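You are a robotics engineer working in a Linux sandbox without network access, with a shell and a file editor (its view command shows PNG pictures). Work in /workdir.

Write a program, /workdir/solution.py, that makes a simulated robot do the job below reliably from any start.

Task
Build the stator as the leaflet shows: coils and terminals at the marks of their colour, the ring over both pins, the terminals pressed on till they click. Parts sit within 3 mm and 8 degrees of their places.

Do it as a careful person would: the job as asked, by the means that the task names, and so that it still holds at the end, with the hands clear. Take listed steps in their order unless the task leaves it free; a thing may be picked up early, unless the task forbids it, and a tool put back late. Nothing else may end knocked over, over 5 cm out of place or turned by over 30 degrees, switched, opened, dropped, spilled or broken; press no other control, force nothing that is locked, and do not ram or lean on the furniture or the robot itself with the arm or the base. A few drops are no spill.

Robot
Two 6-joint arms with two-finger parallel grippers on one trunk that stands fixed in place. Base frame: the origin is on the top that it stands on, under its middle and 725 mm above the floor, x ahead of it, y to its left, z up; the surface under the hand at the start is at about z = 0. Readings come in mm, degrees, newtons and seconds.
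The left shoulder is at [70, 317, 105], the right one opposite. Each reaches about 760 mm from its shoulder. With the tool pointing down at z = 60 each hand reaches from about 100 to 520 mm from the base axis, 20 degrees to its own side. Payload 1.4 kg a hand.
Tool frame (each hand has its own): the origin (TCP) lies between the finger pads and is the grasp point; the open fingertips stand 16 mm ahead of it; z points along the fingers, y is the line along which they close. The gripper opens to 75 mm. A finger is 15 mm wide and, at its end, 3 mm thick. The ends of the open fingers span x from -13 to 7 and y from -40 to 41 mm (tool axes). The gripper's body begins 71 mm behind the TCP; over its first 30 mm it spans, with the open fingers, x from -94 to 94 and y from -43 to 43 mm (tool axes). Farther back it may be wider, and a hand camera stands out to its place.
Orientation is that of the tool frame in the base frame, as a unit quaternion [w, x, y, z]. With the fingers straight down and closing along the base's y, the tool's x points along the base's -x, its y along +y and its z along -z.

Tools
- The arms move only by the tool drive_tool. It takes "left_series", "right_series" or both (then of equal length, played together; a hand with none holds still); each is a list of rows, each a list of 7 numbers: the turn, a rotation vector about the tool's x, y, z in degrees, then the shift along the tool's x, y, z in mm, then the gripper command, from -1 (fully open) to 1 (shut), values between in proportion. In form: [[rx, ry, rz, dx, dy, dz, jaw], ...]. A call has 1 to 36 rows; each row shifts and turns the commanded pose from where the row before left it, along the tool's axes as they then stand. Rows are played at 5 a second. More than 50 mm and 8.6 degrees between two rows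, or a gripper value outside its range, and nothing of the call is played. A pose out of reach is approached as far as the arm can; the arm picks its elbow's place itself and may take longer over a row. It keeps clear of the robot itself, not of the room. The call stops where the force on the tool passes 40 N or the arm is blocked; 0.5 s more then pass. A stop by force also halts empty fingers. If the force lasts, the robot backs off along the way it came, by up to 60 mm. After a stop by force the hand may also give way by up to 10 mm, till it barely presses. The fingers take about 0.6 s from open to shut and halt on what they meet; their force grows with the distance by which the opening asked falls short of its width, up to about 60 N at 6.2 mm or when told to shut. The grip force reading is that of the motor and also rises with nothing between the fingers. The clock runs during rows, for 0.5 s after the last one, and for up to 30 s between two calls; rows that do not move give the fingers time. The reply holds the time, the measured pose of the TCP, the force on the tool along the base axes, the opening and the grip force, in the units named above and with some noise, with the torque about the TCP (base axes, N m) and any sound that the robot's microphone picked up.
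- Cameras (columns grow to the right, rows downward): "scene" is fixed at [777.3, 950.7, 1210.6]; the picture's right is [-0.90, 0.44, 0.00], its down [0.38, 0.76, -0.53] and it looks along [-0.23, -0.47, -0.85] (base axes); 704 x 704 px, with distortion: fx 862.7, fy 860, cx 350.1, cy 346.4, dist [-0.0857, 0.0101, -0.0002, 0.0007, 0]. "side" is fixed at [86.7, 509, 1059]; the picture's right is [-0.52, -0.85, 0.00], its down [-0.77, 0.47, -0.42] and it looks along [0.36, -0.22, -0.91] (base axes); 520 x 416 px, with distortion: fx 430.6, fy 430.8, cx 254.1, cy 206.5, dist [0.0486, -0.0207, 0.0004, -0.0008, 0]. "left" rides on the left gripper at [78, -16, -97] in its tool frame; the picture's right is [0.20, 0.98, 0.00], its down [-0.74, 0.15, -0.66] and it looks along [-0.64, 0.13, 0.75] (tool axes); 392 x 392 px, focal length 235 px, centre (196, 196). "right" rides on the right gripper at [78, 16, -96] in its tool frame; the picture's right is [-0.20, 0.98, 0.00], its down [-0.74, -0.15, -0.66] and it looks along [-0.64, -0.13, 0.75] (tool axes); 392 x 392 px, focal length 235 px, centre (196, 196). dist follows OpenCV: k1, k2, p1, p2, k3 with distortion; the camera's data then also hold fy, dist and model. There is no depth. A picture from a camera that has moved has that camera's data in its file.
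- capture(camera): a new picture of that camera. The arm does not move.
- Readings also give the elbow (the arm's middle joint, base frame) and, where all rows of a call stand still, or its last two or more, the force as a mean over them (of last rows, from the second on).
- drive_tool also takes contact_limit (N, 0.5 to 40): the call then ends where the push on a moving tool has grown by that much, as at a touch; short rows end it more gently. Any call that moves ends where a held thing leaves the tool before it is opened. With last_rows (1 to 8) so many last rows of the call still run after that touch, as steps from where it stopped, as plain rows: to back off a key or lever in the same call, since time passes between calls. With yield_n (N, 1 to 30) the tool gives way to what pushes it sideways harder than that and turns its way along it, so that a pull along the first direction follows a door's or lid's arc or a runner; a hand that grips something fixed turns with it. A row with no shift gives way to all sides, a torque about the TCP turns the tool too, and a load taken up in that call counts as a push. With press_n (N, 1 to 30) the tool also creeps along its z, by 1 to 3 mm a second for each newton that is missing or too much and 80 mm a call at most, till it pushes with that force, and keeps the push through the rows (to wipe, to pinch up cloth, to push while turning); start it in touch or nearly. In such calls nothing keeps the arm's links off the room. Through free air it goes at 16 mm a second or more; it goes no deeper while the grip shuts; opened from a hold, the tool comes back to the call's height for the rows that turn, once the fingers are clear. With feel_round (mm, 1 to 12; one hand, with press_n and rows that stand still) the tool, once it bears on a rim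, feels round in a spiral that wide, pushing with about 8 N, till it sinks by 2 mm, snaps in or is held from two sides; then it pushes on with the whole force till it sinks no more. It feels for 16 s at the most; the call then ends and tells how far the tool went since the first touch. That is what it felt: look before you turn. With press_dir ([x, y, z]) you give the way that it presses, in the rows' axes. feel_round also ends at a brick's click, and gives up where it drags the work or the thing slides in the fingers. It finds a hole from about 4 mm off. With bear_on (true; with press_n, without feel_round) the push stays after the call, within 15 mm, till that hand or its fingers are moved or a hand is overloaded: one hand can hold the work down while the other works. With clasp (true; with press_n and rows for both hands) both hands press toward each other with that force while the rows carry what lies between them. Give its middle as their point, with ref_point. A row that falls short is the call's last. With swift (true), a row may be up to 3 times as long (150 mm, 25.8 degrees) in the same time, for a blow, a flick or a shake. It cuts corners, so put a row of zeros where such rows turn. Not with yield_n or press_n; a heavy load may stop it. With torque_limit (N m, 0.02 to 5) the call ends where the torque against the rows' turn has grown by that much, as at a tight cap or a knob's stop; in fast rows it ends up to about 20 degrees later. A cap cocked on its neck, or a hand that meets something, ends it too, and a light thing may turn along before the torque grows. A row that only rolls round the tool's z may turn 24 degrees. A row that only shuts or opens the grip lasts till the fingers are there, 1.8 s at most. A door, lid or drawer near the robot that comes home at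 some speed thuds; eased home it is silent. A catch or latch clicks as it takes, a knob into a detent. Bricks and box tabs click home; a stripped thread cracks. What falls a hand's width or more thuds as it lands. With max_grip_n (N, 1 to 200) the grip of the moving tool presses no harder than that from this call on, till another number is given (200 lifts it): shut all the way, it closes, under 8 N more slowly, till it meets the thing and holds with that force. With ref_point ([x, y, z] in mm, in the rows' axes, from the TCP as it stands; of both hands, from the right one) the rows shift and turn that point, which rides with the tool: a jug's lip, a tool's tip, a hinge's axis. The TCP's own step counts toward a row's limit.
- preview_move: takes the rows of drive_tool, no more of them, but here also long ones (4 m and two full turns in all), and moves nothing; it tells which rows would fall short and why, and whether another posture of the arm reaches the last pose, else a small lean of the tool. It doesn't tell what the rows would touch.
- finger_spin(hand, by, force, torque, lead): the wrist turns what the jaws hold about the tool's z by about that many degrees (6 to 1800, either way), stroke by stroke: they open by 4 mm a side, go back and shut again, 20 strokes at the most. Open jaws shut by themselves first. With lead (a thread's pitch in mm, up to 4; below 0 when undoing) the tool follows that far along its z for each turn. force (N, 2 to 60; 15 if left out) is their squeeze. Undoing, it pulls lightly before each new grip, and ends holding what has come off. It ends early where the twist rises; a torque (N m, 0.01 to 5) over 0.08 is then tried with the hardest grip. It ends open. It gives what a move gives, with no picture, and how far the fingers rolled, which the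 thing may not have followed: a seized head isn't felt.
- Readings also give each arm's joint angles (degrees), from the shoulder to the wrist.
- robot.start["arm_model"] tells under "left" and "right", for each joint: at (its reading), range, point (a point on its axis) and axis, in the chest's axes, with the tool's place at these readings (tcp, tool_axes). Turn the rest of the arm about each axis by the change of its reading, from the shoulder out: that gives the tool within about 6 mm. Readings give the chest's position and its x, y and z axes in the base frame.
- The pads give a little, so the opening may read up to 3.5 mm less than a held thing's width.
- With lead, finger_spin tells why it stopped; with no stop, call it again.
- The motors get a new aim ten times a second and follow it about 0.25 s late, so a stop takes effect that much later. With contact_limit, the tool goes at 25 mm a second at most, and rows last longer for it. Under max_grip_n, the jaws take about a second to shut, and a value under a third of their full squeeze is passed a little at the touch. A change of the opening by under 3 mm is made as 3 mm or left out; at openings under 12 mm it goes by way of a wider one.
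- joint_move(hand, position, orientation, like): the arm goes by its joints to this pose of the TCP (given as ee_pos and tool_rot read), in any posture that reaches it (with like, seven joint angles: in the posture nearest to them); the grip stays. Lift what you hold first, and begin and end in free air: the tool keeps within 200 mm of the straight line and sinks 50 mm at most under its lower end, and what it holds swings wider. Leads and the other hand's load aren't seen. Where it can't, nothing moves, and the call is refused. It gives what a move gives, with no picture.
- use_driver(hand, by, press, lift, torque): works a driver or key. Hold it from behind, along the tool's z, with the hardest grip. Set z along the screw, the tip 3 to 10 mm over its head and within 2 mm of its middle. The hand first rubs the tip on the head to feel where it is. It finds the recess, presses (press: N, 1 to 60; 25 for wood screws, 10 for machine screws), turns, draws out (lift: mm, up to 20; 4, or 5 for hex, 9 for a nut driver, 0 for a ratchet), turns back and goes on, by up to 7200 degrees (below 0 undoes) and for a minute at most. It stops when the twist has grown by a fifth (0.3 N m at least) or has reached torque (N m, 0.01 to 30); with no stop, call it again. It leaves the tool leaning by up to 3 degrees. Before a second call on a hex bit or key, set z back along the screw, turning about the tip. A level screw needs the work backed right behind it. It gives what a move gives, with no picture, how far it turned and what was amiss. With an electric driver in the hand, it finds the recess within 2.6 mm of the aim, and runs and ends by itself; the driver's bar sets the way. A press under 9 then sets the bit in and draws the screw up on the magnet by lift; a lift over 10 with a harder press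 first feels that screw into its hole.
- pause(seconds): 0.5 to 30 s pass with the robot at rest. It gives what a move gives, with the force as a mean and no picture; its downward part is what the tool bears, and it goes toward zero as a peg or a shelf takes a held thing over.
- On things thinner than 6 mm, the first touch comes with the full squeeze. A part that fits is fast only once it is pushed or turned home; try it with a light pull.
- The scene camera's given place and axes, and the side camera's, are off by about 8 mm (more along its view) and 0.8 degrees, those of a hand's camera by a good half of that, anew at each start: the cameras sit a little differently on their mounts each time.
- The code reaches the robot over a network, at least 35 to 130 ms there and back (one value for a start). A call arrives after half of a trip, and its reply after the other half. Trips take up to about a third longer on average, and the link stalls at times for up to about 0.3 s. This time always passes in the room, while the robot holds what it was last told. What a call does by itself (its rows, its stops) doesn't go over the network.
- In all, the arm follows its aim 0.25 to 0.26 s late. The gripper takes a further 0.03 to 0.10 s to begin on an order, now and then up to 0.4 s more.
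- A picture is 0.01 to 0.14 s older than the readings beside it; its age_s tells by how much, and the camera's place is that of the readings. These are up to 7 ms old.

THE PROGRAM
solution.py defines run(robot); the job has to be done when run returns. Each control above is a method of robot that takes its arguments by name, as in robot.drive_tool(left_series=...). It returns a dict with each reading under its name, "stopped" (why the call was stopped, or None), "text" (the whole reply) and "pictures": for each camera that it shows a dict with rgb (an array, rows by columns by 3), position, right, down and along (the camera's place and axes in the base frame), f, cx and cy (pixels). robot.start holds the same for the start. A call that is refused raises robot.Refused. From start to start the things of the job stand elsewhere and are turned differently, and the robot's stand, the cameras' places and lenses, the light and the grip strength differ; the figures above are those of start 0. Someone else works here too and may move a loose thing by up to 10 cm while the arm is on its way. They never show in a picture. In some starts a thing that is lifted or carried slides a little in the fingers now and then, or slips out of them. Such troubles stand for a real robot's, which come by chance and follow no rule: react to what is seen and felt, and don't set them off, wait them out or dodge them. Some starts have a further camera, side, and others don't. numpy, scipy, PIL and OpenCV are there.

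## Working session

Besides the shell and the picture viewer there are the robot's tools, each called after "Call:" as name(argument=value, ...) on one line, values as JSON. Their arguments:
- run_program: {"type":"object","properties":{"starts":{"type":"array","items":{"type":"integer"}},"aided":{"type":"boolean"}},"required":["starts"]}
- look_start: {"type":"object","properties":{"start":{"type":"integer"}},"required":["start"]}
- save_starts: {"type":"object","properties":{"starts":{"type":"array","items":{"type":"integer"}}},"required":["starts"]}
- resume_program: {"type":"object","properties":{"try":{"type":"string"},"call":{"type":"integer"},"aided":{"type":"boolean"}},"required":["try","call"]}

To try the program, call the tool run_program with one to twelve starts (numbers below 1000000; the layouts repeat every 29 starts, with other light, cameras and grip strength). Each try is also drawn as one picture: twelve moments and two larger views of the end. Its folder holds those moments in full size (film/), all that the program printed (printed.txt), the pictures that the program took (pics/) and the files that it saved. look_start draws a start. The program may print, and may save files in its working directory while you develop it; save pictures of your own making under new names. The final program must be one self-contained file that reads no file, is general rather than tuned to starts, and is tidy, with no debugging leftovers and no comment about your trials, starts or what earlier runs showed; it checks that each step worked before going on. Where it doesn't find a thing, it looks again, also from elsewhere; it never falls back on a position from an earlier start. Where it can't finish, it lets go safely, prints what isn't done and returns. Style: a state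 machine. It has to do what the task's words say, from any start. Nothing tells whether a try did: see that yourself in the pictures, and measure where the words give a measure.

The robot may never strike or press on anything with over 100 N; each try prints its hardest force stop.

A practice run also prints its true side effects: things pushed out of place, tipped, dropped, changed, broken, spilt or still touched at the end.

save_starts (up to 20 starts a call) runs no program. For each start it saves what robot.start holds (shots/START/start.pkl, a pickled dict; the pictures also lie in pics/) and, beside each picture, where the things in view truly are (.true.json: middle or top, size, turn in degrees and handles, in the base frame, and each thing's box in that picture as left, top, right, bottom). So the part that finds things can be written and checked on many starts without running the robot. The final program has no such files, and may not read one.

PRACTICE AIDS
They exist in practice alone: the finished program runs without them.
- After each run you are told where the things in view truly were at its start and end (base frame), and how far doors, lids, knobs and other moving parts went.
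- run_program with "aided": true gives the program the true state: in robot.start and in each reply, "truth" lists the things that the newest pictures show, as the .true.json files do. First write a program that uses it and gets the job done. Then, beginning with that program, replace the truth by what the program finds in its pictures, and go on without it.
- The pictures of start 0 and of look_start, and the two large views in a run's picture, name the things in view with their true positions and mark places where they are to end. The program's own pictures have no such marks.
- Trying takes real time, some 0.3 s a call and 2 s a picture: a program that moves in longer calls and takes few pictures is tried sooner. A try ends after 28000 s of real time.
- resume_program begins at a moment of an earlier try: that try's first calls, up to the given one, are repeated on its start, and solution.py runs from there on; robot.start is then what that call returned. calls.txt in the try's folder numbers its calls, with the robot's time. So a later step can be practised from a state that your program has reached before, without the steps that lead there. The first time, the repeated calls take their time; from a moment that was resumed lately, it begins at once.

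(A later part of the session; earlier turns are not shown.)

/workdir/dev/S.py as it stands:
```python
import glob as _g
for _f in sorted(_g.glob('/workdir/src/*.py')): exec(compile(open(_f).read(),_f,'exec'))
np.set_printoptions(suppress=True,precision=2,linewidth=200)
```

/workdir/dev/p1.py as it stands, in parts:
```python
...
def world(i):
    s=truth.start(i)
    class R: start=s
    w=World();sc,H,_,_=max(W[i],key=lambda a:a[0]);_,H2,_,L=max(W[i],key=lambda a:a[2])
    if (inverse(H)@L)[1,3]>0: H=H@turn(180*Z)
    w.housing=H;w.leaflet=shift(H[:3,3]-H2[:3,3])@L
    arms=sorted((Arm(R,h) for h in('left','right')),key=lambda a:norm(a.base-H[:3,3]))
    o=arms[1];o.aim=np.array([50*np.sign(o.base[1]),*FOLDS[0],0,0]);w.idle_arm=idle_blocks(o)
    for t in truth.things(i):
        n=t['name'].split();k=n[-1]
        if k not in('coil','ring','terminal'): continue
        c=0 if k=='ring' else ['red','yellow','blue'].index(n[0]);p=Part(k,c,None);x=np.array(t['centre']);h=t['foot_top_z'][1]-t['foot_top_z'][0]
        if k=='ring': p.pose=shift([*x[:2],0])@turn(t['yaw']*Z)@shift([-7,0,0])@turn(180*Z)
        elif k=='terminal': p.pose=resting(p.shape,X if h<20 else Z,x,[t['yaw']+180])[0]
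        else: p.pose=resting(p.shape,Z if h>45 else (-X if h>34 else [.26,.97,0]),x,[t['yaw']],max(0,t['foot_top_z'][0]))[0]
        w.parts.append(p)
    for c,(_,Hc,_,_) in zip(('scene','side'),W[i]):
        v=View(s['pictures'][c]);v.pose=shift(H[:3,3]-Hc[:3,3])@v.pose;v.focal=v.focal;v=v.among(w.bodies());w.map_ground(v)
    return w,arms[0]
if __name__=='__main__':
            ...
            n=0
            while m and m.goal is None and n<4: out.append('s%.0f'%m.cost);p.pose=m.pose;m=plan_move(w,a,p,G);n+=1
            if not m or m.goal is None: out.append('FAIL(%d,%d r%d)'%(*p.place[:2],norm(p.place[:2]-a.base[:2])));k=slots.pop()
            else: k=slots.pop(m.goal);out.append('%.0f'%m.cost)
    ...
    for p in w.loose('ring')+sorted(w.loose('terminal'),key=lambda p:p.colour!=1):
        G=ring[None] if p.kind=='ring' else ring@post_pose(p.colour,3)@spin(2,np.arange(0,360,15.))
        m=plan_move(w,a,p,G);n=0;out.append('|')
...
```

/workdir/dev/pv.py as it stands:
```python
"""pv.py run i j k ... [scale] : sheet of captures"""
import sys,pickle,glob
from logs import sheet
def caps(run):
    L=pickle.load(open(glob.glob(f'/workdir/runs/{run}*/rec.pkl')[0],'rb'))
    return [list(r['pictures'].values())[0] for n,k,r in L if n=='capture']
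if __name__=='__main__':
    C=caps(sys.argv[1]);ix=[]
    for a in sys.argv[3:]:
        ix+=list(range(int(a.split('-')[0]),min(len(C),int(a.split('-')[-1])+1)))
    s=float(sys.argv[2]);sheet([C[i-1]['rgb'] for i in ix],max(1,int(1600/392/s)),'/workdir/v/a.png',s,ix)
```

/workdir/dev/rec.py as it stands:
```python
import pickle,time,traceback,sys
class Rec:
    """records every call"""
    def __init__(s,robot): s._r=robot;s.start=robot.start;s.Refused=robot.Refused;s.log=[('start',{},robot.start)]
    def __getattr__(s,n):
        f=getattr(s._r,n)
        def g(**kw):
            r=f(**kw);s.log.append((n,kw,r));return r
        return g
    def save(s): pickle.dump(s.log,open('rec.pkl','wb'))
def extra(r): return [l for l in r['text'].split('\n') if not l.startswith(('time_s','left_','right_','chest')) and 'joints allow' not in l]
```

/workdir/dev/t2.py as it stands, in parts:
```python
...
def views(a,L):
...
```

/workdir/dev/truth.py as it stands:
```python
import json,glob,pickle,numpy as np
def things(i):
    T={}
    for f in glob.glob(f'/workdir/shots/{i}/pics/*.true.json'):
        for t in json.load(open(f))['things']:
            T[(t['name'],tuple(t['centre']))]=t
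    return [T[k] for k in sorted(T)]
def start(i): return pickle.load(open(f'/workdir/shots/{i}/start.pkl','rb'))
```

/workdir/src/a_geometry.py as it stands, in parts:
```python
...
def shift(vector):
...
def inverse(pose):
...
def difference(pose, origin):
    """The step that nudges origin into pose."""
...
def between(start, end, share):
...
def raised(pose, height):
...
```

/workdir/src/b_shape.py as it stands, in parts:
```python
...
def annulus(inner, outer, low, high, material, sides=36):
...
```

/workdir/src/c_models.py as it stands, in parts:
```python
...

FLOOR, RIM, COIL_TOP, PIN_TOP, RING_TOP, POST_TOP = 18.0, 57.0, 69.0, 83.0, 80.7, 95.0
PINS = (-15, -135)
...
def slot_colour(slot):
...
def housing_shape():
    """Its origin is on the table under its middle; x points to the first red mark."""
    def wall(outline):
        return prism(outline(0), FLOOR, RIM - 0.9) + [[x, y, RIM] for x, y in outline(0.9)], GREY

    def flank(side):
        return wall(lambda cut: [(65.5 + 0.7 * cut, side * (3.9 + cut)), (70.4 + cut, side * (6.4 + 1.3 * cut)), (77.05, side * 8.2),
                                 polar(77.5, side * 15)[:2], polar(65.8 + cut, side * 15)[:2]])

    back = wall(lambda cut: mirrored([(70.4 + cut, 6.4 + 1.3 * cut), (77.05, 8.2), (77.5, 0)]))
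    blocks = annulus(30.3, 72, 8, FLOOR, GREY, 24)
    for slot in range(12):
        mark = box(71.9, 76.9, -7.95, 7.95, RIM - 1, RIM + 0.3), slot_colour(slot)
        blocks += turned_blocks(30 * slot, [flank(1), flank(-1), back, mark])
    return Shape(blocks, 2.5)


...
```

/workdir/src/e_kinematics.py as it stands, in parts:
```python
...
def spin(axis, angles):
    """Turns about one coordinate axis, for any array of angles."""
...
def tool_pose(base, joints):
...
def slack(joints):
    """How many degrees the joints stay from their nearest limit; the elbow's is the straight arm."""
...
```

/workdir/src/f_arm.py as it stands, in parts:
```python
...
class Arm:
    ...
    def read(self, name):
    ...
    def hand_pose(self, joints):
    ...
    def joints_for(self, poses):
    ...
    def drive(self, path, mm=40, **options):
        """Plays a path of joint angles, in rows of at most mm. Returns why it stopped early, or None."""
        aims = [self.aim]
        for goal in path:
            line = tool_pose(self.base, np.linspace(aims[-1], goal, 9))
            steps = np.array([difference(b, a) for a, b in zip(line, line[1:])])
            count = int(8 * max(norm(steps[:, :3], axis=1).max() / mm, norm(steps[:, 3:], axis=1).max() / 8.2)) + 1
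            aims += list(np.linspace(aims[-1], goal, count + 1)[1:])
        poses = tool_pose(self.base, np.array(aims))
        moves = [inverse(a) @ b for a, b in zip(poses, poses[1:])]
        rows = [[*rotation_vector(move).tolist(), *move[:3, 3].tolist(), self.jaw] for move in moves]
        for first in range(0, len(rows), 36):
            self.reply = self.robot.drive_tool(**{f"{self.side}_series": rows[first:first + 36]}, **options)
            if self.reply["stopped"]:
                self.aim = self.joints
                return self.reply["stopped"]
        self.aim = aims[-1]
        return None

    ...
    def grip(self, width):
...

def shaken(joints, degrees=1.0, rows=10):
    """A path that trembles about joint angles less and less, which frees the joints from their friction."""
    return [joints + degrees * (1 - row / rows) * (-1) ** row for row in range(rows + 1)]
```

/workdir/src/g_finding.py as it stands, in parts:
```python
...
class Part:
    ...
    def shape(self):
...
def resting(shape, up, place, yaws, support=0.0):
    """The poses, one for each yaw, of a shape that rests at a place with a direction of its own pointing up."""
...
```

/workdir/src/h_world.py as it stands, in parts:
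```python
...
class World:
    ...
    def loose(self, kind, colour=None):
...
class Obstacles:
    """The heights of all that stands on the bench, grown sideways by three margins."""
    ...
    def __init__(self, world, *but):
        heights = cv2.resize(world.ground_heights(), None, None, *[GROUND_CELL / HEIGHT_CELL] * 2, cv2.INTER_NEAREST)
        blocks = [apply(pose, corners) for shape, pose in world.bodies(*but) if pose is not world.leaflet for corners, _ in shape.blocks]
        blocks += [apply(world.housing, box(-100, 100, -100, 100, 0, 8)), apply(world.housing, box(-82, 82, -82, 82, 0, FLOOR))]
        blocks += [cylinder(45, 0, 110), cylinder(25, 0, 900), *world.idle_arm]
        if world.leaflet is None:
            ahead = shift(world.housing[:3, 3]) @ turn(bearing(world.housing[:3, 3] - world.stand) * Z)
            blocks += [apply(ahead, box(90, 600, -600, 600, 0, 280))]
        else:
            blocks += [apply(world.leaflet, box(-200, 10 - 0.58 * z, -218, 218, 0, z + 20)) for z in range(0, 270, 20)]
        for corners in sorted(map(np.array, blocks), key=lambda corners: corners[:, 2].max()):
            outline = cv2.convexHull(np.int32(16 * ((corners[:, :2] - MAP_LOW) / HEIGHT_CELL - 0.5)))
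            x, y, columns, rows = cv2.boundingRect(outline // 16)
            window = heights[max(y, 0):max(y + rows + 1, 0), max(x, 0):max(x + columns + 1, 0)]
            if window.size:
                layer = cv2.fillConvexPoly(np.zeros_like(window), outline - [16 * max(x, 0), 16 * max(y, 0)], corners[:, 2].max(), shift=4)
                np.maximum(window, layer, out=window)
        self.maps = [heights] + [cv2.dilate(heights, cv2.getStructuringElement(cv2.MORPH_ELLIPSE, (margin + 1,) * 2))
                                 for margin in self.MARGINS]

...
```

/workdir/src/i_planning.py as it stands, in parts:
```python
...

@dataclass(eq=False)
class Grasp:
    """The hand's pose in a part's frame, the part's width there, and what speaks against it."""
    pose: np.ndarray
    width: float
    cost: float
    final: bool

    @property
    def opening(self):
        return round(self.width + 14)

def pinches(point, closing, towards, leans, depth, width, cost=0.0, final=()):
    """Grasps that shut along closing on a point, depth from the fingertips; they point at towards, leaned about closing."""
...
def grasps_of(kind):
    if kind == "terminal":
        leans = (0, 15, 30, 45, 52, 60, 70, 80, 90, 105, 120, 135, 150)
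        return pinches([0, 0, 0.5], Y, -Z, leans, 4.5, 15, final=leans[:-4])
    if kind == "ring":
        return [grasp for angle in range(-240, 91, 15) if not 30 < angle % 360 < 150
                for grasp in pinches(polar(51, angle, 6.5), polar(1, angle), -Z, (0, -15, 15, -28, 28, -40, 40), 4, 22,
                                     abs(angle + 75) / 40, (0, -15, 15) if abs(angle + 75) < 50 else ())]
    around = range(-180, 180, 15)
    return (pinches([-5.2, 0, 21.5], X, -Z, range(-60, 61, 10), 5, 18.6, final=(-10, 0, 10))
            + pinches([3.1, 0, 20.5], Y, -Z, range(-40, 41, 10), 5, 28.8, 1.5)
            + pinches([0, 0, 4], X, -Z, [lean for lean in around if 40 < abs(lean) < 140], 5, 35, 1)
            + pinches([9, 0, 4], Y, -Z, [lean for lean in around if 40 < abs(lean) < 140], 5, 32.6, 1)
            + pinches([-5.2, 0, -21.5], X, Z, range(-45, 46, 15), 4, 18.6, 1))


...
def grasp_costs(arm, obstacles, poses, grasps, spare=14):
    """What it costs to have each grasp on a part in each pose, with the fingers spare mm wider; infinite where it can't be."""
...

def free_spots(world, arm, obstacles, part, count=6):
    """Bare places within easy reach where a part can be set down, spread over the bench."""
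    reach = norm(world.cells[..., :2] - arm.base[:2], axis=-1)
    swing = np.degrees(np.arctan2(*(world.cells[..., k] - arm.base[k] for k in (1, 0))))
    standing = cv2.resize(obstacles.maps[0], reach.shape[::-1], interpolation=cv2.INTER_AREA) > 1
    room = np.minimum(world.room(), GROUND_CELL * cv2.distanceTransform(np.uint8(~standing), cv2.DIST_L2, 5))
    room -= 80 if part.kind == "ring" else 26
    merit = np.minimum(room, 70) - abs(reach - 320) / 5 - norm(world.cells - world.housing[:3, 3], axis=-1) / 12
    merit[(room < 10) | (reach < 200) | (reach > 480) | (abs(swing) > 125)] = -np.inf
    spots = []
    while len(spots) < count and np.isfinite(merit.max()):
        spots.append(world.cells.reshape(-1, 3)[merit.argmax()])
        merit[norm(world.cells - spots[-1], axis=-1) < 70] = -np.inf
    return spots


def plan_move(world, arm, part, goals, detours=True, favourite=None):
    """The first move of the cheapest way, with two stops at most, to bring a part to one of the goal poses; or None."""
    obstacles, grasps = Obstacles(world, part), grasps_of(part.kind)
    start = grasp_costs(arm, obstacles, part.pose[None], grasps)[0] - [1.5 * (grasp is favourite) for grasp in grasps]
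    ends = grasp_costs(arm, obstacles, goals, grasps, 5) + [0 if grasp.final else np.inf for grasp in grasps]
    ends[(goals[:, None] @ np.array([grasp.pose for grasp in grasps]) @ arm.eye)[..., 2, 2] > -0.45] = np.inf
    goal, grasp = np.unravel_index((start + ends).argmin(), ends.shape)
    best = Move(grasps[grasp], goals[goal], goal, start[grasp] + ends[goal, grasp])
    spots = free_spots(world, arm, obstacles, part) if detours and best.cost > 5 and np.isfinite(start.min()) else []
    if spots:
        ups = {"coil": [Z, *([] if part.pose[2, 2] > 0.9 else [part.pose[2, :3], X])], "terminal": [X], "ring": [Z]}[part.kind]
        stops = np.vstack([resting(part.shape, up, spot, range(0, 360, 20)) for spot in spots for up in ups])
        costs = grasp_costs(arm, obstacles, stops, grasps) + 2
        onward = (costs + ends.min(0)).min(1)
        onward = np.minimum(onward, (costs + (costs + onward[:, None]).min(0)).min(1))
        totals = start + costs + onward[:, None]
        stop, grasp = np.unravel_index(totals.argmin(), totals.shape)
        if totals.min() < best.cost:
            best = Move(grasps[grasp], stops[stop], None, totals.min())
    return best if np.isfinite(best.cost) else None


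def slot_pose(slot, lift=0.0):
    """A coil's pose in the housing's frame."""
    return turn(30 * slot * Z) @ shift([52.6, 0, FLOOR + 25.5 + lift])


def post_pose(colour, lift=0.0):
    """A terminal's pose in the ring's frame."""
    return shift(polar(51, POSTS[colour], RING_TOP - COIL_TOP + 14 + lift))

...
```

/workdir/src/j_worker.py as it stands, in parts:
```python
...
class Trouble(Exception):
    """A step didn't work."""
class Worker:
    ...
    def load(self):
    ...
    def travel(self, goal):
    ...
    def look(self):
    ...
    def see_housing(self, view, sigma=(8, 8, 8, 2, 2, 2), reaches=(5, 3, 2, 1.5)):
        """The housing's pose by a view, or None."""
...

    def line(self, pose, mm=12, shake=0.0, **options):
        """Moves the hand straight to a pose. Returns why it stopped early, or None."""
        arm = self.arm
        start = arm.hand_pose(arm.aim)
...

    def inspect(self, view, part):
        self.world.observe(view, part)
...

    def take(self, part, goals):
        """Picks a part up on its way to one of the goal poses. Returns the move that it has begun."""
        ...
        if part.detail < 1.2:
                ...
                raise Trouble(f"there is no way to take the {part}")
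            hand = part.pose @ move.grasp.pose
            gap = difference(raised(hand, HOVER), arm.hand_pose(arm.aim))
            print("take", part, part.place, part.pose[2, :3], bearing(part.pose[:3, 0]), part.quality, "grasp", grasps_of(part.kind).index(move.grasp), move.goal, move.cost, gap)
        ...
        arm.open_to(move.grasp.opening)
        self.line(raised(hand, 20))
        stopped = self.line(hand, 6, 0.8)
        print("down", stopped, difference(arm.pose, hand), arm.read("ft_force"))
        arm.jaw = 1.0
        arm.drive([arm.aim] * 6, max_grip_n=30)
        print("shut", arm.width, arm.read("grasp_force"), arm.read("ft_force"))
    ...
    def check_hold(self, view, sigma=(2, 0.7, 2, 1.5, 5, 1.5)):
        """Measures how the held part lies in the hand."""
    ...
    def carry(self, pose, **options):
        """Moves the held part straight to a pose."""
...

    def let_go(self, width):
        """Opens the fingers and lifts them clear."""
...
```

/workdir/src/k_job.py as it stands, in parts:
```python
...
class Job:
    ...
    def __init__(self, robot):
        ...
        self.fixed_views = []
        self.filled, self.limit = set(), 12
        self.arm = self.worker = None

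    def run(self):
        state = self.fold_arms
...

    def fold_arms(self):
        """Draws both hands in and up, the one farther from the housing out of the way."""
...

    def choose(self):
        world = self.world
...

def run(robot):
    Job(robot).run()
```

View /workdir/v/a.png

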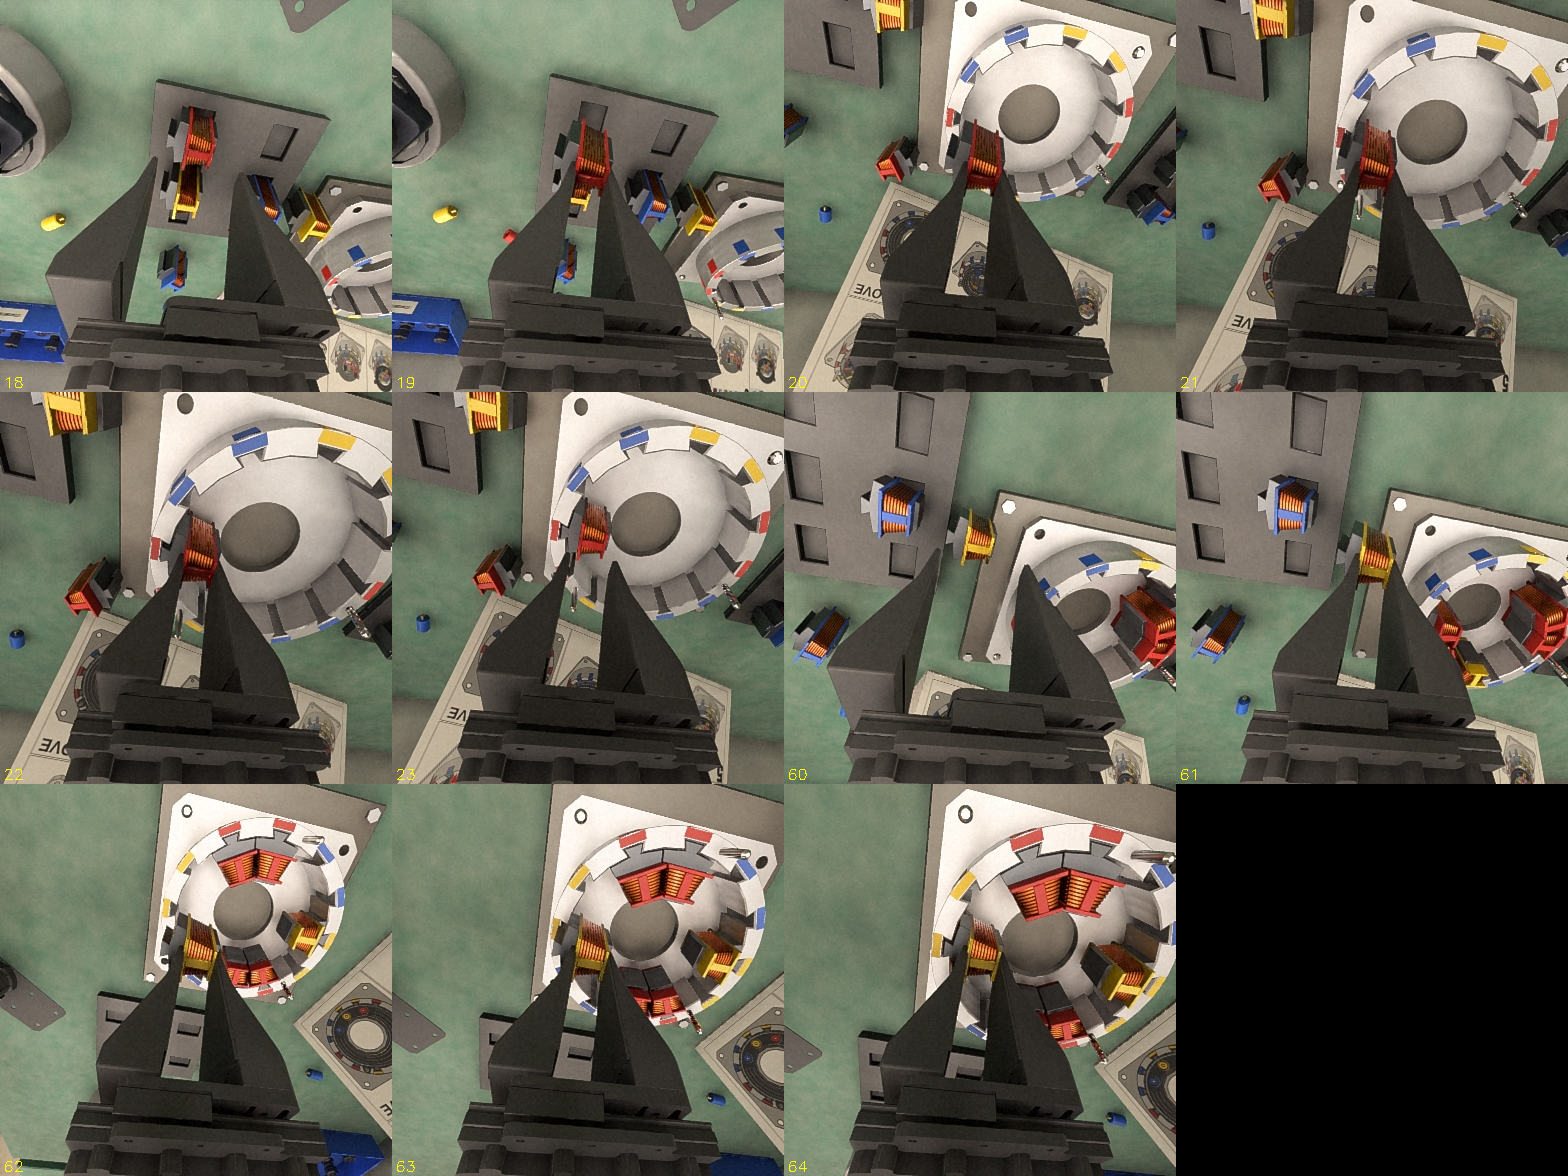

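```bash
cd /workdir; python3 - <<'E'
def sub(f,*pairs):
    p='/workdir/src/'+f;s=open(p).read()
    for a,b in zip(pairs[::2],pairs[1::2]):
        assert a in s,(f,a);s=s.replace(a,b)
    open(p,'w').write(s)
open('/workdir/dev/ed.py','w').write('''def sub(f,*pairs):
    import glob
    p=glob.glob('/workdir/src/'+f+'_*.py')[0];s=open(p).read()
    for a,b in zip(pairs[::2],pairs[1::2]):
        if isinstance(a,tuple):
            i=s.index(a[0]);j=s.index(a[1],i) if a[1] else len(s);s=s[:i]+b+s[j:]
        else:
            assert s.count(a)==1,(f,s.count(a),a);s=s.replace(a,b)
    open(p,'w').write(s)
''')
E
cd dev; python3 - <<'E'
from ed import sub
sub('c','18.0, 57.0, 69.0, 83.0, 80.7, 95.0','20.0, 59.0, 71.0, 85.0, 82.7, 97.0','annulus(30.3, 72, 8, FLOOR','annulus(30.3, 72, 10, FLOOR')
sub('h','box(-100, 100, -100, 100, 0, 8)','box(-100, 100, -100, 100, 0, 10)')
sub('f',('            if self.reply["stopped"]:','        self.aim = aims[-1]'),'''            stopped = self.reply["stopped"]
            if stopped or "press_n" in options:
                self.aim = self.joints
                if stopped and "row's line" in stopped:
                    line = np.linspace(aims[:-1], aims[1:], 20).reshape(-1, 6)
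                    self.aim = line[norm(tool_pose(self.base, line)[:, :3, 3] - self.read("ee_pos"), axis=1).argmin()]
                return stopped
''',('def shaken(',None),'''def shaken(joints, rows=8):
    """A path that trembles about joint angles less and less, which frees the joints from their friction."""
    return [joints + np.array([1, 1, -1, 1, -1, 1]) * (1 - row / rows) * (-1) ** row for row in range(rows + 1)]
''')
sub('i',('    if kind == "terminal":\n        leans','    if kind == "ring":'),'''    if kind == "terminal":
        return (pinches([0, 0, 0.5], Y, -Z, (0, 12), 4.5, 15, final=(0, 12))
                + pinches([0, 0, 0.5], Y, -Z, (45, 50, 55, 65, 75, 90, 105, 115, 125, 135), 3.5, 15))
''',('@dataclass\nclass Move','def free_spots'),'''@dataclass
class Move:
    """Take a part with a grasp, the hand at a pose, and bring it to the goal of that index, or else to a stop on the way."""
    grasp: Grasp
    hand: np.ndarray
    pose: np.ndarray
    goal: int
    cost: float


''',('def plan_move','def slot_pose'),'''def plan_move(world, arm, part, goals, detours=True, favourite=None):
    """The first move of the cheapest way, with two stops at most, to bring a part to one of the goal poses; or None."""
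    obstacles, grasps = Obstacles(world, part), grasps_of(part.kind)
    alike = part.pose @ spin(2, np.arange(0, 360, 10.0) if part.kind == "terminal" else np.zeros(1))
    starts = grasp_costs(arm, obstacles, alike, grasps)
    hands = alike[:, None] @ np.array([grasp.pose for grasp in grasps])
    starts += np.arccos(np.clip(hands[..., :3, 0] @ arm.pose[:3, 0], -1, 1)) / 20
    start = starts.min(0) - [1.5 * (grasp is favourite) for grasp in grasps]
    ends = grasp_costs(arm, obstacles, goals, grasps, 5) + [0 if grasp.final else np.inf for grasp in grasps]
    goal, grasp = np.unravel_index((start + ends).argmin(), ends.shape)
    pose, cost = goals[goal], start[grasp] + ends[goal, grasp]
    spots = free_spots(world, arm, obstacles, part) if detours and cost > 5 and np.isfinite(start.min()) else []
    if spots:
        ups = {"coil": [Z, *([] if part.pose[2, 2] > 0.9 else [part.pose[2, :3], X])], "terminal": [[0.16, 0, 1], X], "ring": [Z]}[part.kind]
        stops = np.array([[resting(part.shape, up, spot, range(0, 360, 20)) for spot in spots] for up in ups])
        leaving = grasp_costs(arm, obstacles, stops.reshape(-1, 4, 4), grasps) + 2
        taking = leaving.reshape(*stops.shape[:3], -1).copy()
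        if part.kind == "terminal":
            taking[0] = taking[0].min(1, keepdims=True)
        taking = taking.reshape(leaving.shape)
        onward = (taking + ends.min(0)).min(1)
        onward = np.minimum(onward, (taking + (leaving + onward[:, None]).min(0)).min(1))
        totals = start + leaving + onward[:, None]
        if totals.min() < cost:
            stop, grasp = np.unravel_index(totals.argmin(), totals.shape)
            goal, pose, cost = None, stops.reshape(-1, 4, 4)[stop], totals.min()
    return Move(grasps[grasp], hands[starts[:, grasp].argmin(), grasp], pose, goal, cost) if np.isfinite(cost) else None


''')
sub('j',('    def line(','    def inspect'),'''    def line(self, pose, mm=12, shake=False, **options):
        """Moves the hand straight to a pose. Returns why it stopped early, or None."""
        arm = self.arm
        start = arm.hand_pose(arm.aim)
        count = int(norm(pose[:3, 3] - start[:3, 3]) / mm) + 1
        path = list(arm.joints_for(np.array([between(start, pose, (row + 1) / count) for row in range(count)])))
        if not slack(np.array(path)).min() > -2:
            raise Trouble("a pose is out of reach")
        return arm.drive(path[:-1] + shaken(path[-1]) if shake else path, **options)

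    def settle(self, pose, tolerance=0.9):
        """Brings the hand to a pose in free air, as closely as the joints' friction allows."""
        arm = self.arm
        for _ in range(3):
            if self.line(pose, shake=True):
                raise Trouble("the hand was stopped")
            arm.aim = arm.aim + 0.8 * (arm.joints - arm.aim)
            print("  settle", difference(arm.pose, pose))
            if norm(difference(arm.pose, pose)[:3] * [1, 1, 0.5]) < tolerance:
                break

''','''            hand = part.pose @ move.grasp.pose
''','''            hand = move.hand
''','''        self.line(raised(hand, 20))
        stopped = self.line(hand, 6, 0.8)
''','''        self.settle(raised(hand, 18), 2.5)
        stopped = self.line(hand, 6)
''','arm.drive([arm.aim] * 6, max_grip_n=30)','arm.drive([arm.aim] * 4, max_grip_n=30 if part.kind == "coil" else 60)',
'''    def let_go(''','''    def feel_in(self, force, radius):
        """Presses the held part straight down, feeling round for its hole."""
        arm = self.arm
        return arm.drive([arm.aim] * 2, press_n=force, feel_round=radius, press_dir=(-arm.pose[2, :3]).tolist())

    def let_go(''')
sub('k','''        self.filled, self.limit = set(), 12
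''','''        self.filled = {}
        self.part = self.move = self.slots = None
''',('    def run(self):','    def fold_arms'),'''    def run(self, state=None):
        state = state or self.fold_arms
        while state:
            print("STATE", state.__name__)
            state = state()

''',('    def choose(','def run(robot)'),'''    def goals(self, kind, colour):
        housing = self.world.housing
        if kind == "coil":
            self.slots = [slot for slot in range(12) if slot_colour(slot) == colour and slot not in self.filled]
            return np.array([housing @ slot_pose(slot, 4) for slot in self.slots])
        ring = raised(housing, COIL_TOP)
        return ring[None] if kind == "ring" else ring @ post_pose(colour) @ spin(2, np.arange(0, 360, 15.0))

    def choose(self):
        """Picks the next part in the leaflet's order, the handiest of its kind."""
        world = self.world
        for kind, colour, count in NEEDED:
            if sum(part.placed and part.kind == kind and colour in (None, part.colour) for part in world.parts) < count:
                parts = world.loose(kind, colour)
                if not parts:
                    return self.survey
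                moves = [plan_move(world, self.arm, part, self.goals(kind, colour), False) for part in parts]
                self.part = parts[np.argmin([move.cost if move else np.inf for move in moves])]
                return self.fetch
        return None

    def fetch(self):
        part = self.part
        self.move = self.worker.take(part, self.goals(part.kind, part.colour))
        if self.move.goal is None:
            return self.set_down
        return {"coil": self.insert_coil, "ring": self.lay_ring, "terminal": self.fit_terminal}[part.kind]

    def set_down(self):
        worker, arm, part, move = self.worker, self.arm, self.part, self.move
        worker.travel(arm.joints_for(raised(move.pose, HOVER) @ inverse(worker.in_hand)))
        worker.check_hold(worker.look())
        worker.carry(raised(move.pose, 8))
        stopped = worker.carry(raised(move.pose, -5), mm=2, contact_limit=5)
        print("set down", stopped, difference(arm.pose @ worker.in_hand, move.pose), arm.read("ft_force"))
        worker.let_go(move.grasp.opening)
        arm.grip(move.grasp.opening + 16)
        worker.inspect(worker.look(), part)
        return self.choose

    def aim_at_housing(self):
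        """Measures the held part and the housing in one picture. Returns the housing's pose as this posture has it."""
        worker = self.worker
        view = worker.look()
        worker.check_hold(view)
        housing = worker.see_housing(view, (4, 4, 4, 1, 1, 1))
        if housing is None:
            raise Trouble("the housing can't be made out")
        print("housing", difference(housing, self.world.housing))
        return housing

    def offset(self, pose):
        """How far the held part lies from a pose, in that pose's axes."""
        return difference(inverse(pose) @ self.arm.pose @ self.worker.in_hand, np.eye(4))

    def insert_coil(self):
        world, worker, arm, coil, slot = self.world, self.worker, self.arm, self.part, self.slots[self.move.goal]
        worker.travel(arm.joints_for(world.housing @ slot_pose(slot, 72) @ inverse(worker.in_hand)))
        housing = self.aim_at_housing()
        if any((slot + side) % 12 in self.filled for side in (-1, 1)):
            worker.settle(housing @ slot_pose(slot, 56) @ shift(4 * X) @ inverse(worker.in_hand), 1.3)
            stopped = worker.carry(housing @ slot_pose(slot, 42) @ shift(4 * X), mm=4, contact_limit=10)
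            print("between", slot, stopped, self.offset(housing @ slot_pose(slot)), arm.read("ft_force"))
        worker.settle(housing @ slot_pose(slot, 35) @ inverse(worker.in_hand), 2)
        housing = self.aim_at_housing()
        if norm(self.offset(housing @ slot_pose(slot))[:2]) > 0.9:
            worker.settle(housing @ slot_pose(slot, 34) @ inverse(worker.in_hand))
        print("near", slot, self.offset(housing @ slot_pose(slot)))
        stopped = worker.carry(housing @ slot_pose(slot, 4), mm=4, contact_limit=8)
        print("in", stopped and stopped[:18], self.offset(housing @ slot_pose(slot)), arm.read("ft_force"))
        if self.offset(housing @ slot_pose(slot))[2] > 20:
            stopped = worker.feel_in(8, 4)
            print("felt", stopped, self.offset(housing @ slot_pose(slot)))
        worker.let_go(self.move.grasp.width + 5)
        coil.pose, coil.placed = world.housing @ slot_pose(slot), True
        self.filled[slot] = coil
        worker.look()
        return self.choose

    def lay_ring(self):
        world, worker, arm, ring = self.world, self.worker, self.arm, self.part
        worker.travel(arm.joints_for(raised(world.housing, PIN_TOP + 20) @ inverse(worker.in_hand)))
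        housing = self.aim_at_housing()
        worker.settle(raised(housing, PIN_TOP + 5) @ inverse(worker.in_hand))
        housing = self.aim_at_housing()
        worker.settle(raised(housing, PIN_TOP + 3) @ inverse(worker.in_hand))
        stopped = worker.carry(raised(housing, COIL_TOP - 2), mm=3, contact_limit=8)
        print("in", stopped and stopped[:18], self.offset(raised(housing, COIL_TOP)), arm.read("ft_force"))
        if self.offset(raised(housing, COIL_TOP))[2] > 6:
            stopped = worker.feel_in(8, 4)
            print("felt", stopped, self.offset(raised(housing, COIL_TOP)))
        worker.look()
        worker.let_go(self.move.grasp.width + 8)
        ring.pose, ring.placed = raised(world.housing, COIL_TOP), True
        worker.look()
        return self.choose

    def fit_terminal(self):
        world, worker, arm, terminal = self.world, self.worker, self.arm, self.part
        goal = inverse(world.housing) @ self.move.pose
        worker.travel(arm.joints_for(raised(world.housing @ goal, 38) @ inverse(worker.in_hand)))
        housing = self.aim_at_housing()
        worker.settle(raised(housing @ goal, 19) @ inverse(worker.in_hand))
        housing = self.aim_at_housing()
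        worker.settle(raised(housing @ goal, 18) @ inverse(worker.in_hand))
        stopped = worker.carry(raised(housing @ goal, 0), mm=3, contact_limit=6)
        print("in", stopped and stopped[:18], self.offset(housing @ goal), arm.read("ft_force"), arm.reply["text"].split("chest axes")[-1])
        worker.look()
        stopped = worker.feel_in(30, 3)
        print("felt", stopped, self.offset(housing @ goal), arm.reply["text"].split("chest axes")[-1], list(arm.reply))
        worker.look()
        worker.let_go(self.move.grasp.width + 8)
        terminal.pose, terminal.placed = world.housing @ goal, True
        worker.look()
        return self.choose


''')
E
cat > harness.py <<'E'
"""dev wrapper: records calls, logs to file, pickles the job"""
import sys,time,pickle,traceback,builtins,os,glob
import S
from S import *
from rec import Rec,extra
def snapshot(job,name):
    keep=[(o,o.robot) for o in [job]+job.arms];views=(getattr(job,'views',None),)
    for o,_ in keep: o.robot=None
    job.views=[]
    for v,_ in job.fixed_views: v.__dict__.pop('likeness',None)
    pickle.dump(job,open(name,'wb'))
    for o,r in keep: o.robot=r
    job.views=views[0]
def _shape_reduce(s): return (tuple,())
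def go(robot,body=None,resume=None):
    r=Rec(robot);f=open('log.txt','w');t0=time.time();base=resume[1] if resume else 0
    def pr(*a):
        tt=next((x[2]['time_s'] for x in r.log[::-1] if 'time_s' in x[2]),0)
        if a[0]=='STATE':
            if a[1] in('choose','fetch','set_down','insert_coil','lay_ring','fit_terminal'): snapshot(job,'snap_%d_%s.pkl'%(base+len(r.log)-1,a[1]))
            if a[1]=='choose': return
        builtins.print('[%d %.0fs p%d]'%(base+len(r.log)-1,tt,sum(x[0]=='capture' for x in r.log)),*['%.2f'%x if isinstance(x,(float,np.floating)) else np.array2string(x,precision=1) if isinstance(x,np.ndarray) and x.size<7 else x for x in a],file=f,flush=True)
    S.print=pr;state=None
    if resume:
        job=pickle.load(open(glob.glob('/workdir/runs/%s*/snap_%d_%s.pkl'%resume)[0],'rb'))
        for o in [job]+job.arms: o.robot=r
        state=getattr(job,resume[2])
    else: job=S.Job(r)
    try: body(job,pr) if body else job.run(state)
    except BaseException: pr(traceback.format_exc())
    finally:
        pr('end real %.0f cpu %.0f'%(time.time()-t0,time.process_time()));r.save();snapshot(job,'snap_end.pkl')
E
cat > ../solution.py <<'E'
import sys;sys.path.insert(0,'/workdir/dev')
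from harness import *
def run(robot): go(robot)
E
python3 - <<'E'
import re
s=open('p1.py').read()
s=s.replace("w.housing=H;","w.housing=H;w.stand=np.zeros(3);").replace("post_pose(p.colour,3)","post_pose(p.colour)")
s=s.replace("p.pose=m.pose;m=plan_move(w,a,p,G);n+=1\n        out.append('FAIL(r","p.pose=m.pose if p.kind=='ring' or m.pose[2,2]<.5 else resting(p.shape,Z,m.pose[:3,3],[0])[0];m=plan_move(w,a,p,G);n+=1\n        out.append('FAIL(r")
s=s.replace("    return w,arms[0]","    w.seen+=0.011*(w.seen<=0.01);w.green+=0.011*(w.seen<0.0115)\n    return w,arms[0]")
open('p1.py','w').write(s)
E
python3 p1.py | cut -d'|' -f2- | nl -v0 | paste - -
```

```text
     0	 s12 0 | s11 s7 1 | s12 s7 1 | s10 1 5s	     1	 FAIL(r685) | s11 s7 1 | s7 1 | s7 1 5s
     2	 FAIL(r663) | s11 s7 1 | s7 1 | s12 s7 1 4s	     3	 FAIL(r597) | s11 s7 1 | s11 s7 1 | s7 1 4s
     4	 1 | s7 1 | s11 s7 1 | s12 s7 1 3s	     5	 2 | s7 1 | FAIL(r743) | s12 s7 1 4s
     6	 2 | s7 1 | s11 s7 1 | s7 1 4s	     7	 1 | s12 s8 1 | s7 1 | s8 1 3s
     8	 FAIL(r664) | s8 1 | s7 1 | s7 1 3s	     9	 3 | s7 1 | s7 1 | s7 1 4s
    10	 1 | s7 1 | s11 s7 1 | s7 1 3s	    11	 1 | s11 s7 1 | s7 1 | s11 s7 1 5s
    12	 0 | s12 s7 1 | s13 s7 1 | s12 s7 1 5s	    13	 1 | s13 s7 1 | s12 s7 1 | s7 1 5s
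    14	 FAIL(r720) | 1 | s11 s7 1 | s11 s7 1 5s	    15	 0 | s12 s8 1 | s12 s7 1 | s7 1 4s
    16	 0 | s18 s7 1 | FAIL(r627) | s12 s7 1 4s	    17	 0 | FAIL(r353) | s11 s7 1 | s8 1 4s
    18	 0 | s7 1 | s7 1 | s7 1 4s	    19	 0 | s12 s7 1 | s11 s7 1 | s7 1 3s
    20	 s9 0 | s8 1 | s11 s7 1 | s7 1 5s	    21	 FAIL(r668) | s8 1 | s11 s7 1 | 1 4s
    22	 s10 0 | s12 s7 1 | s11 s7 1 | s11 s7 1 6s	    23	 2 | s7 1 | FAIL(r660) | s12 s7 1 5s
    24	 1 | s11 s7 1 | s12 s7 1 | s11 s7 1 4s	    25	 1 | s8 1 | s7 1 | s7 1 4s
    26	 s5 0 | FAIL(r301) | s11 s7 1 | s11 s7 1 4s	    27	 1 | s7 1 | s11 s7 1 | s7 1 4s
    28	 3 | s7 1 | FAIL(r666) | s7 1 4s	
```

Call:
run_program(starts=[0])

```text
start 0: the program ran to its end; ended at 225 s after 114 calls; force stops 0; side effects: none; picture: runs/014_start0/film.png
truly, at the start (base frame, mm): red coil middle [561.0, 357.0, 31.0], turned -138.0 degrees; red coil middle [329.0, 60.0, 26.0], turned 68.0 degrees; yellow coil middle [508.0, 310.0, 31.0], turned -138.0 degrees; yellow coil middle [236.0, 152.0, 26.0], turned -135.0 degrees; blue coil middle [527.0, 394.0, 31.0], turned -138.0 degrees; blue coil middle [235.0, -16.0, 26.0], turned -165.0 degrees; red coil middle [103.0, 109.0, 31.0], turned -136.0 degrees; red coil middle [356.0, 447.0, 26.0], turned 112.0 degrees; yellow coil middle [137.0, 73.0, 31.0], turned -136.0 degrees; yellow coil middle [594.0, 319.0, 31.0], turned -138.0 degrees; blue coil middle [188.0, 121.0, 31.0], turned -136.0 degrees; blue coil middle [542.0, 273.0, 31.0], turned -138.0 degrees; connection ring middle [679.0, 470.0, 13.0], turned -90.0 degrees; red terminal middle [186.0, -57.0, 8.0], turned -178.0 degrees; yellow terminal middle [108.0, -88.0, 8.0], turned -98.0 degrees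; blue terminal middle [341.0, -110.0, 8.0], turned -56.0 degrees
truly, at the end (base frame, mm): red coil middle [354.0, 147.0, 46.0], turned -105.0 degrees; red coil middle [381.0, 249.0, 46.0], turned 75.0 degrees; yellow coil middle [508.0, 310.0, 31.0], turned -138.0 degrees; yellow coil middle [236.0, 152.0, 26.0], turned -135.0 degrees; blue coil middle [527.0, 394.0, 31.0], turned -138.0 degrees; blue coil middle [235.0, -16.0, 26.0], turned -165.0 degrees; red coil middle [330.0, 161.0, 46.0], turned -134.0 degrees; red coil middle [458.0, 462.0, 13.0], turned 180.0 degrees; yellow coil middle [137.0, 73.0, 31.0], turned -136.0 degrees; yellow coil middle [594.0, 319.0, 31.0], turned -138.0 degrees; blue coil middle [188.0, 121.0, 31.0], turned -136.0 degrees; blue coil middle [542.0, 273.0, 31.0], turned -138.0 degrees; connection ring middle [679.0, 470.0, 13.0], turned -90.0 degrees; red terminal middle [186.0, -57.0, 8.0], turned -178.0 degrees; yellow terminal middle [108.0, -88.0, 8.0], turned -98.0 degrees; blue terminal middle [341.0, -110.0, 8.0], turned -56.0 degrees
```

```bash
cd /workdir; grep -v -e ' hold ' -e 'STATE' -e 'in hand' -e ' shut' -e ' take' -e ' housing ' runs/014_start0/log.txt | cut -c1-170 | head -150 | tail -110
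```

```text
[11 14s p5] leaflet 13.62 [539.  107.1   0. ] 118.00
[29 55s p14] calibrated 12 [5.2 0.8] 0.75 [ 0.   -0.45 -0.69  0.61  0.05 -1.41  0.    0.03  0.12  0.43  0.03 -0.    1.23 -0.69 -3.29  0.29  0.18  0.06] [ 2.9 -1.4 -4.   0
[29 55s p14] the camera can't get there
[29 55s p14] survey [  84. -476.    0.] 12
[31 70s p15] survey [108.  76.   0.] 16
[36 82s p17]   settle [-0.7 -0.1 -0.3  0.4  0.1  0. ]
[37 83s p17] down None [-0.5 -0.8  1.3 -0.2 -0.  -0.1] [ 1.4 -1.6  1.3]
[43 93s p19]   settle [-0.4  0.3 -2.3 -0.2  0.2 -0.2]
[45 96s p20]   settle [ 1.4 -0.7 -1.   0.   0.1  0.1]
[46 98s p20]   settle [ 1.1 -0.2  1.3 -0.1 -0.2 -0.1]
[47 100s p20]   settle [-0.7 -1.   0.   0.1  0.  -0.1]
[47 100s p20] near 6 [ 1.2  0.1 34.  -0.1  0.  -0.1]
[48 102s p20] in None [0.  0.2 5.3 0.2 0.1 0. ] [ 0.1 -0.3 -0.4]
[56 120s p23]   settle [-1.4  1.8  1.   0.1 -0.   0.2]
[57 121s p23] down None [-0.5  0.6  4.3 -0.2 -0.3  0.2] [ 0.4 -1.5  0.4]
[63 131s p25]   settle [-0.1 -0.6 -2.   0.   0.4 -0. ]
[64 131s p26] near 1 [-0.8  0.3 32.9  0.4  0.1 -0. ]
[65 133s p26] in None [-0.2  0.   5.7 -0.1 -0.1 -0. ] [-0.3  0.  -0.5]
[73 153s p29]   settle [ 0.8 -0.7  1.9 -0.2 -0.2 -0.1]
[74 154s p29] down None [-0.   0.7  1.5  0.  -0.1  0.1] [6.7 1.3 2.4]
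[81 166s p31] set down stopped in row 7 (left hand): the force on the tool changed by as much as was asked; the commanded pose now lies on the row's line, as far along as
[88 183s p33]   settle [ 0.4  0.1 -0.2 -0.  -0.1 -0. ]
[89 184s p33] down None [ 1.3  1.3  0.8 -0.  -0.3  0.1] [-0.2  0.   0.6]
[95 194s p35]   settle [-0.8  1.2 -2.5  0.3  0.6  0.3]
[96 196s p35]   settle [-0.9 -0.  -0.3  0.1  0.2 -0. ]
[97 198s p35] between 7 None [ 3.9  0.7 43.  -0.   0.1 -0. ] [-0.7  0.6 -1.7]
[98 200s p35]   settle [ 0.2 -0.3  0.   0.   0.1  0.1]
[100 203s p36]   settle [-0.6 -0.2 -0.3  0.  -0.3 -0.3]
[100 203s p36] near 7 [ 0.3 -0.4 33.7  0.2  0.1 -0.3]
[101 205s p36] in None [-0.   0.7  7.2  0.5  0.1 -0.2] [ 0.2 -0.5 -0.5]
[109 218s p39]   settle [ 2.  -0.4  1.1 -0.1 -0.4 -0.1]
[110 219s p39] down None [ 1.1 -0.3  4.  -0.  -0.6 -0.1] [ 0.3 -0.8  0.6]
[114 225s p40] Traceback (most recent call last):
  File "/workdir/dev/harness.py", line 29, in go
    try: body(job,pr) if body else job.run(state)
                                   ~~~~~~~^^^^^^^
  File "/workdir/src/k_job.py", line 22, in run
    state = state()
  File "/workdir/src/k_job.py", line 173, in insert_coil
    worker.travel(arm.joints_for(world.housing @ slot_pose(slot, 72) @ inverse(worker.in_hand)))
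    ~~~~~~~~~~~~~^^^^^^^^^^^^^^^^^^^^^^^^^^^^^^^^^^^^^^^^^^^^^^^^^^^^^^^^^^^^^^^^^^^^^^^^^^^^^^^
  File "/workdir/src/j_worker.py", line 30, in travel
    raise Trouble("the arm was stopped on its way")
S.Trouble: the arm was stopped on its way

[114 225s p40] end real 160 cpu 52
```

```bash
cd /workdir; tail -32 runs/014_start0/log.txt | head -20 | cut -c1-200; tail -5 runs/014_start0/calls.txt | cut -c1-300; cd dev; python3 - <<'E'
import pickle
L=pickle.load(open('/workdir/runs/014_start0/rec.pkl','rb'))
from rec import extra
print(len(L),[l for l in extra(L[-1][2])],len(L[-1][1]['left_series']),L[-1][2]['left_width'],list(L[-1][2]))
E
rm ../v/a.png; python3 pv.py 014 1 37-40
```

```text
[95 194s p35]   settle [-0.8  1.2 -2.5  0.3  0.6  0.3]
[96 196s p35]   settle [-0.9 -0.  -0.3  0.1  0.2 -0. ]
[97 198s p35] between 7 None [ 3.9  0.7 43.  -0.   0.1 -0. ] [-0.7  0.6 -1.7]
[98 200s p35]   settle [ 0.2 -0.3  0.   0.   0.1  0.1]
[99 200s p36] hold 117.81 [-0.3  0.   0.7  0.1  0.5  0. ] 18.00
[99 200s p36] housing [ 0.2 -0.7 -0.1 -0.3  0.1  0. ]
[100 203s p36]   settle [-0.6 -0.2 -0.3  0.  -0.3 -0.3]
[100 203s p36] near 7 [ 0.3 -0.4 33.7  0.2  0.1 -0.3]
[101 205s p36] in None [-0.   0.7  7.2  0.5  0.1 -0.2] [ 0.2 -0.5 -0.5]
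[104 208s p37] STATE fetch
[106 211s p38] take red coil [354.3 450.3  24.3] [0. 0. 1.] 111.33 105.21 grasp 12 0 2.56 [-19.8  16.2  27.7 -10.  -18.7  68.6]
[108 215s p39] take red coil [354.  449.7  26.8] [ 0. -0.  1.] 111.70 155.15 grasp 12 0 1.00 [-0.6 -1.   2.5  1.  -0.8  0.4]
[109 218s p39]   settle [ 2.  -0.4  1.1 -0.1 -0.4 -0.1]
[110 219s p39] down None [ 1.1 -0.3  4.  -0.  -0.6 -0.1] [ 0.3 -0.8  0.6]
[111 221s p39] shut 18.00 29.6 [ 1.2 -0.4  0.7]
[113 223s p40] hold 153.38 [ 0.3  0.2  2.  -1.3  0.4  0.4] 18.00
[113 223s p40] in hand [ 0.3  0.2  2.  -1.3  0.4  0.4]
[113 223s p40] STATE insert_coil
[114 225s p40] Traceback (most recent call last):
  File "/workdir/dev/harness.py", line 29, in go
110 219.3 s drive_tool
111 221.3 s drive_tool
112 223.1 s drive_tool
113 223.1 s capture
114 225.2 s drive_tool
115 ['stopped in row 6 (left hand): the held thing left the tool; the commanded pose is now the measured one'] 10 0.0 ['stopped', 'text', 'time_s', 'left_ee_pos', 'left_tool_rot', 'left_ft_force', 'left_moment', 'left_width', 'left_grasp_force', 'left_joint angles', 'left_elbow', 'right_ee_pos', 'right_tool_rot', 'right_ft_force', 'right_moment', 'right_width', 'right_grasp_force', 'right_joint angles', 'right_elbow', "left joints allow a turn about the tool's z of", 'chest position', 'chest axes', 'stopped in row 6 (left hand)', 'pictures']
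```

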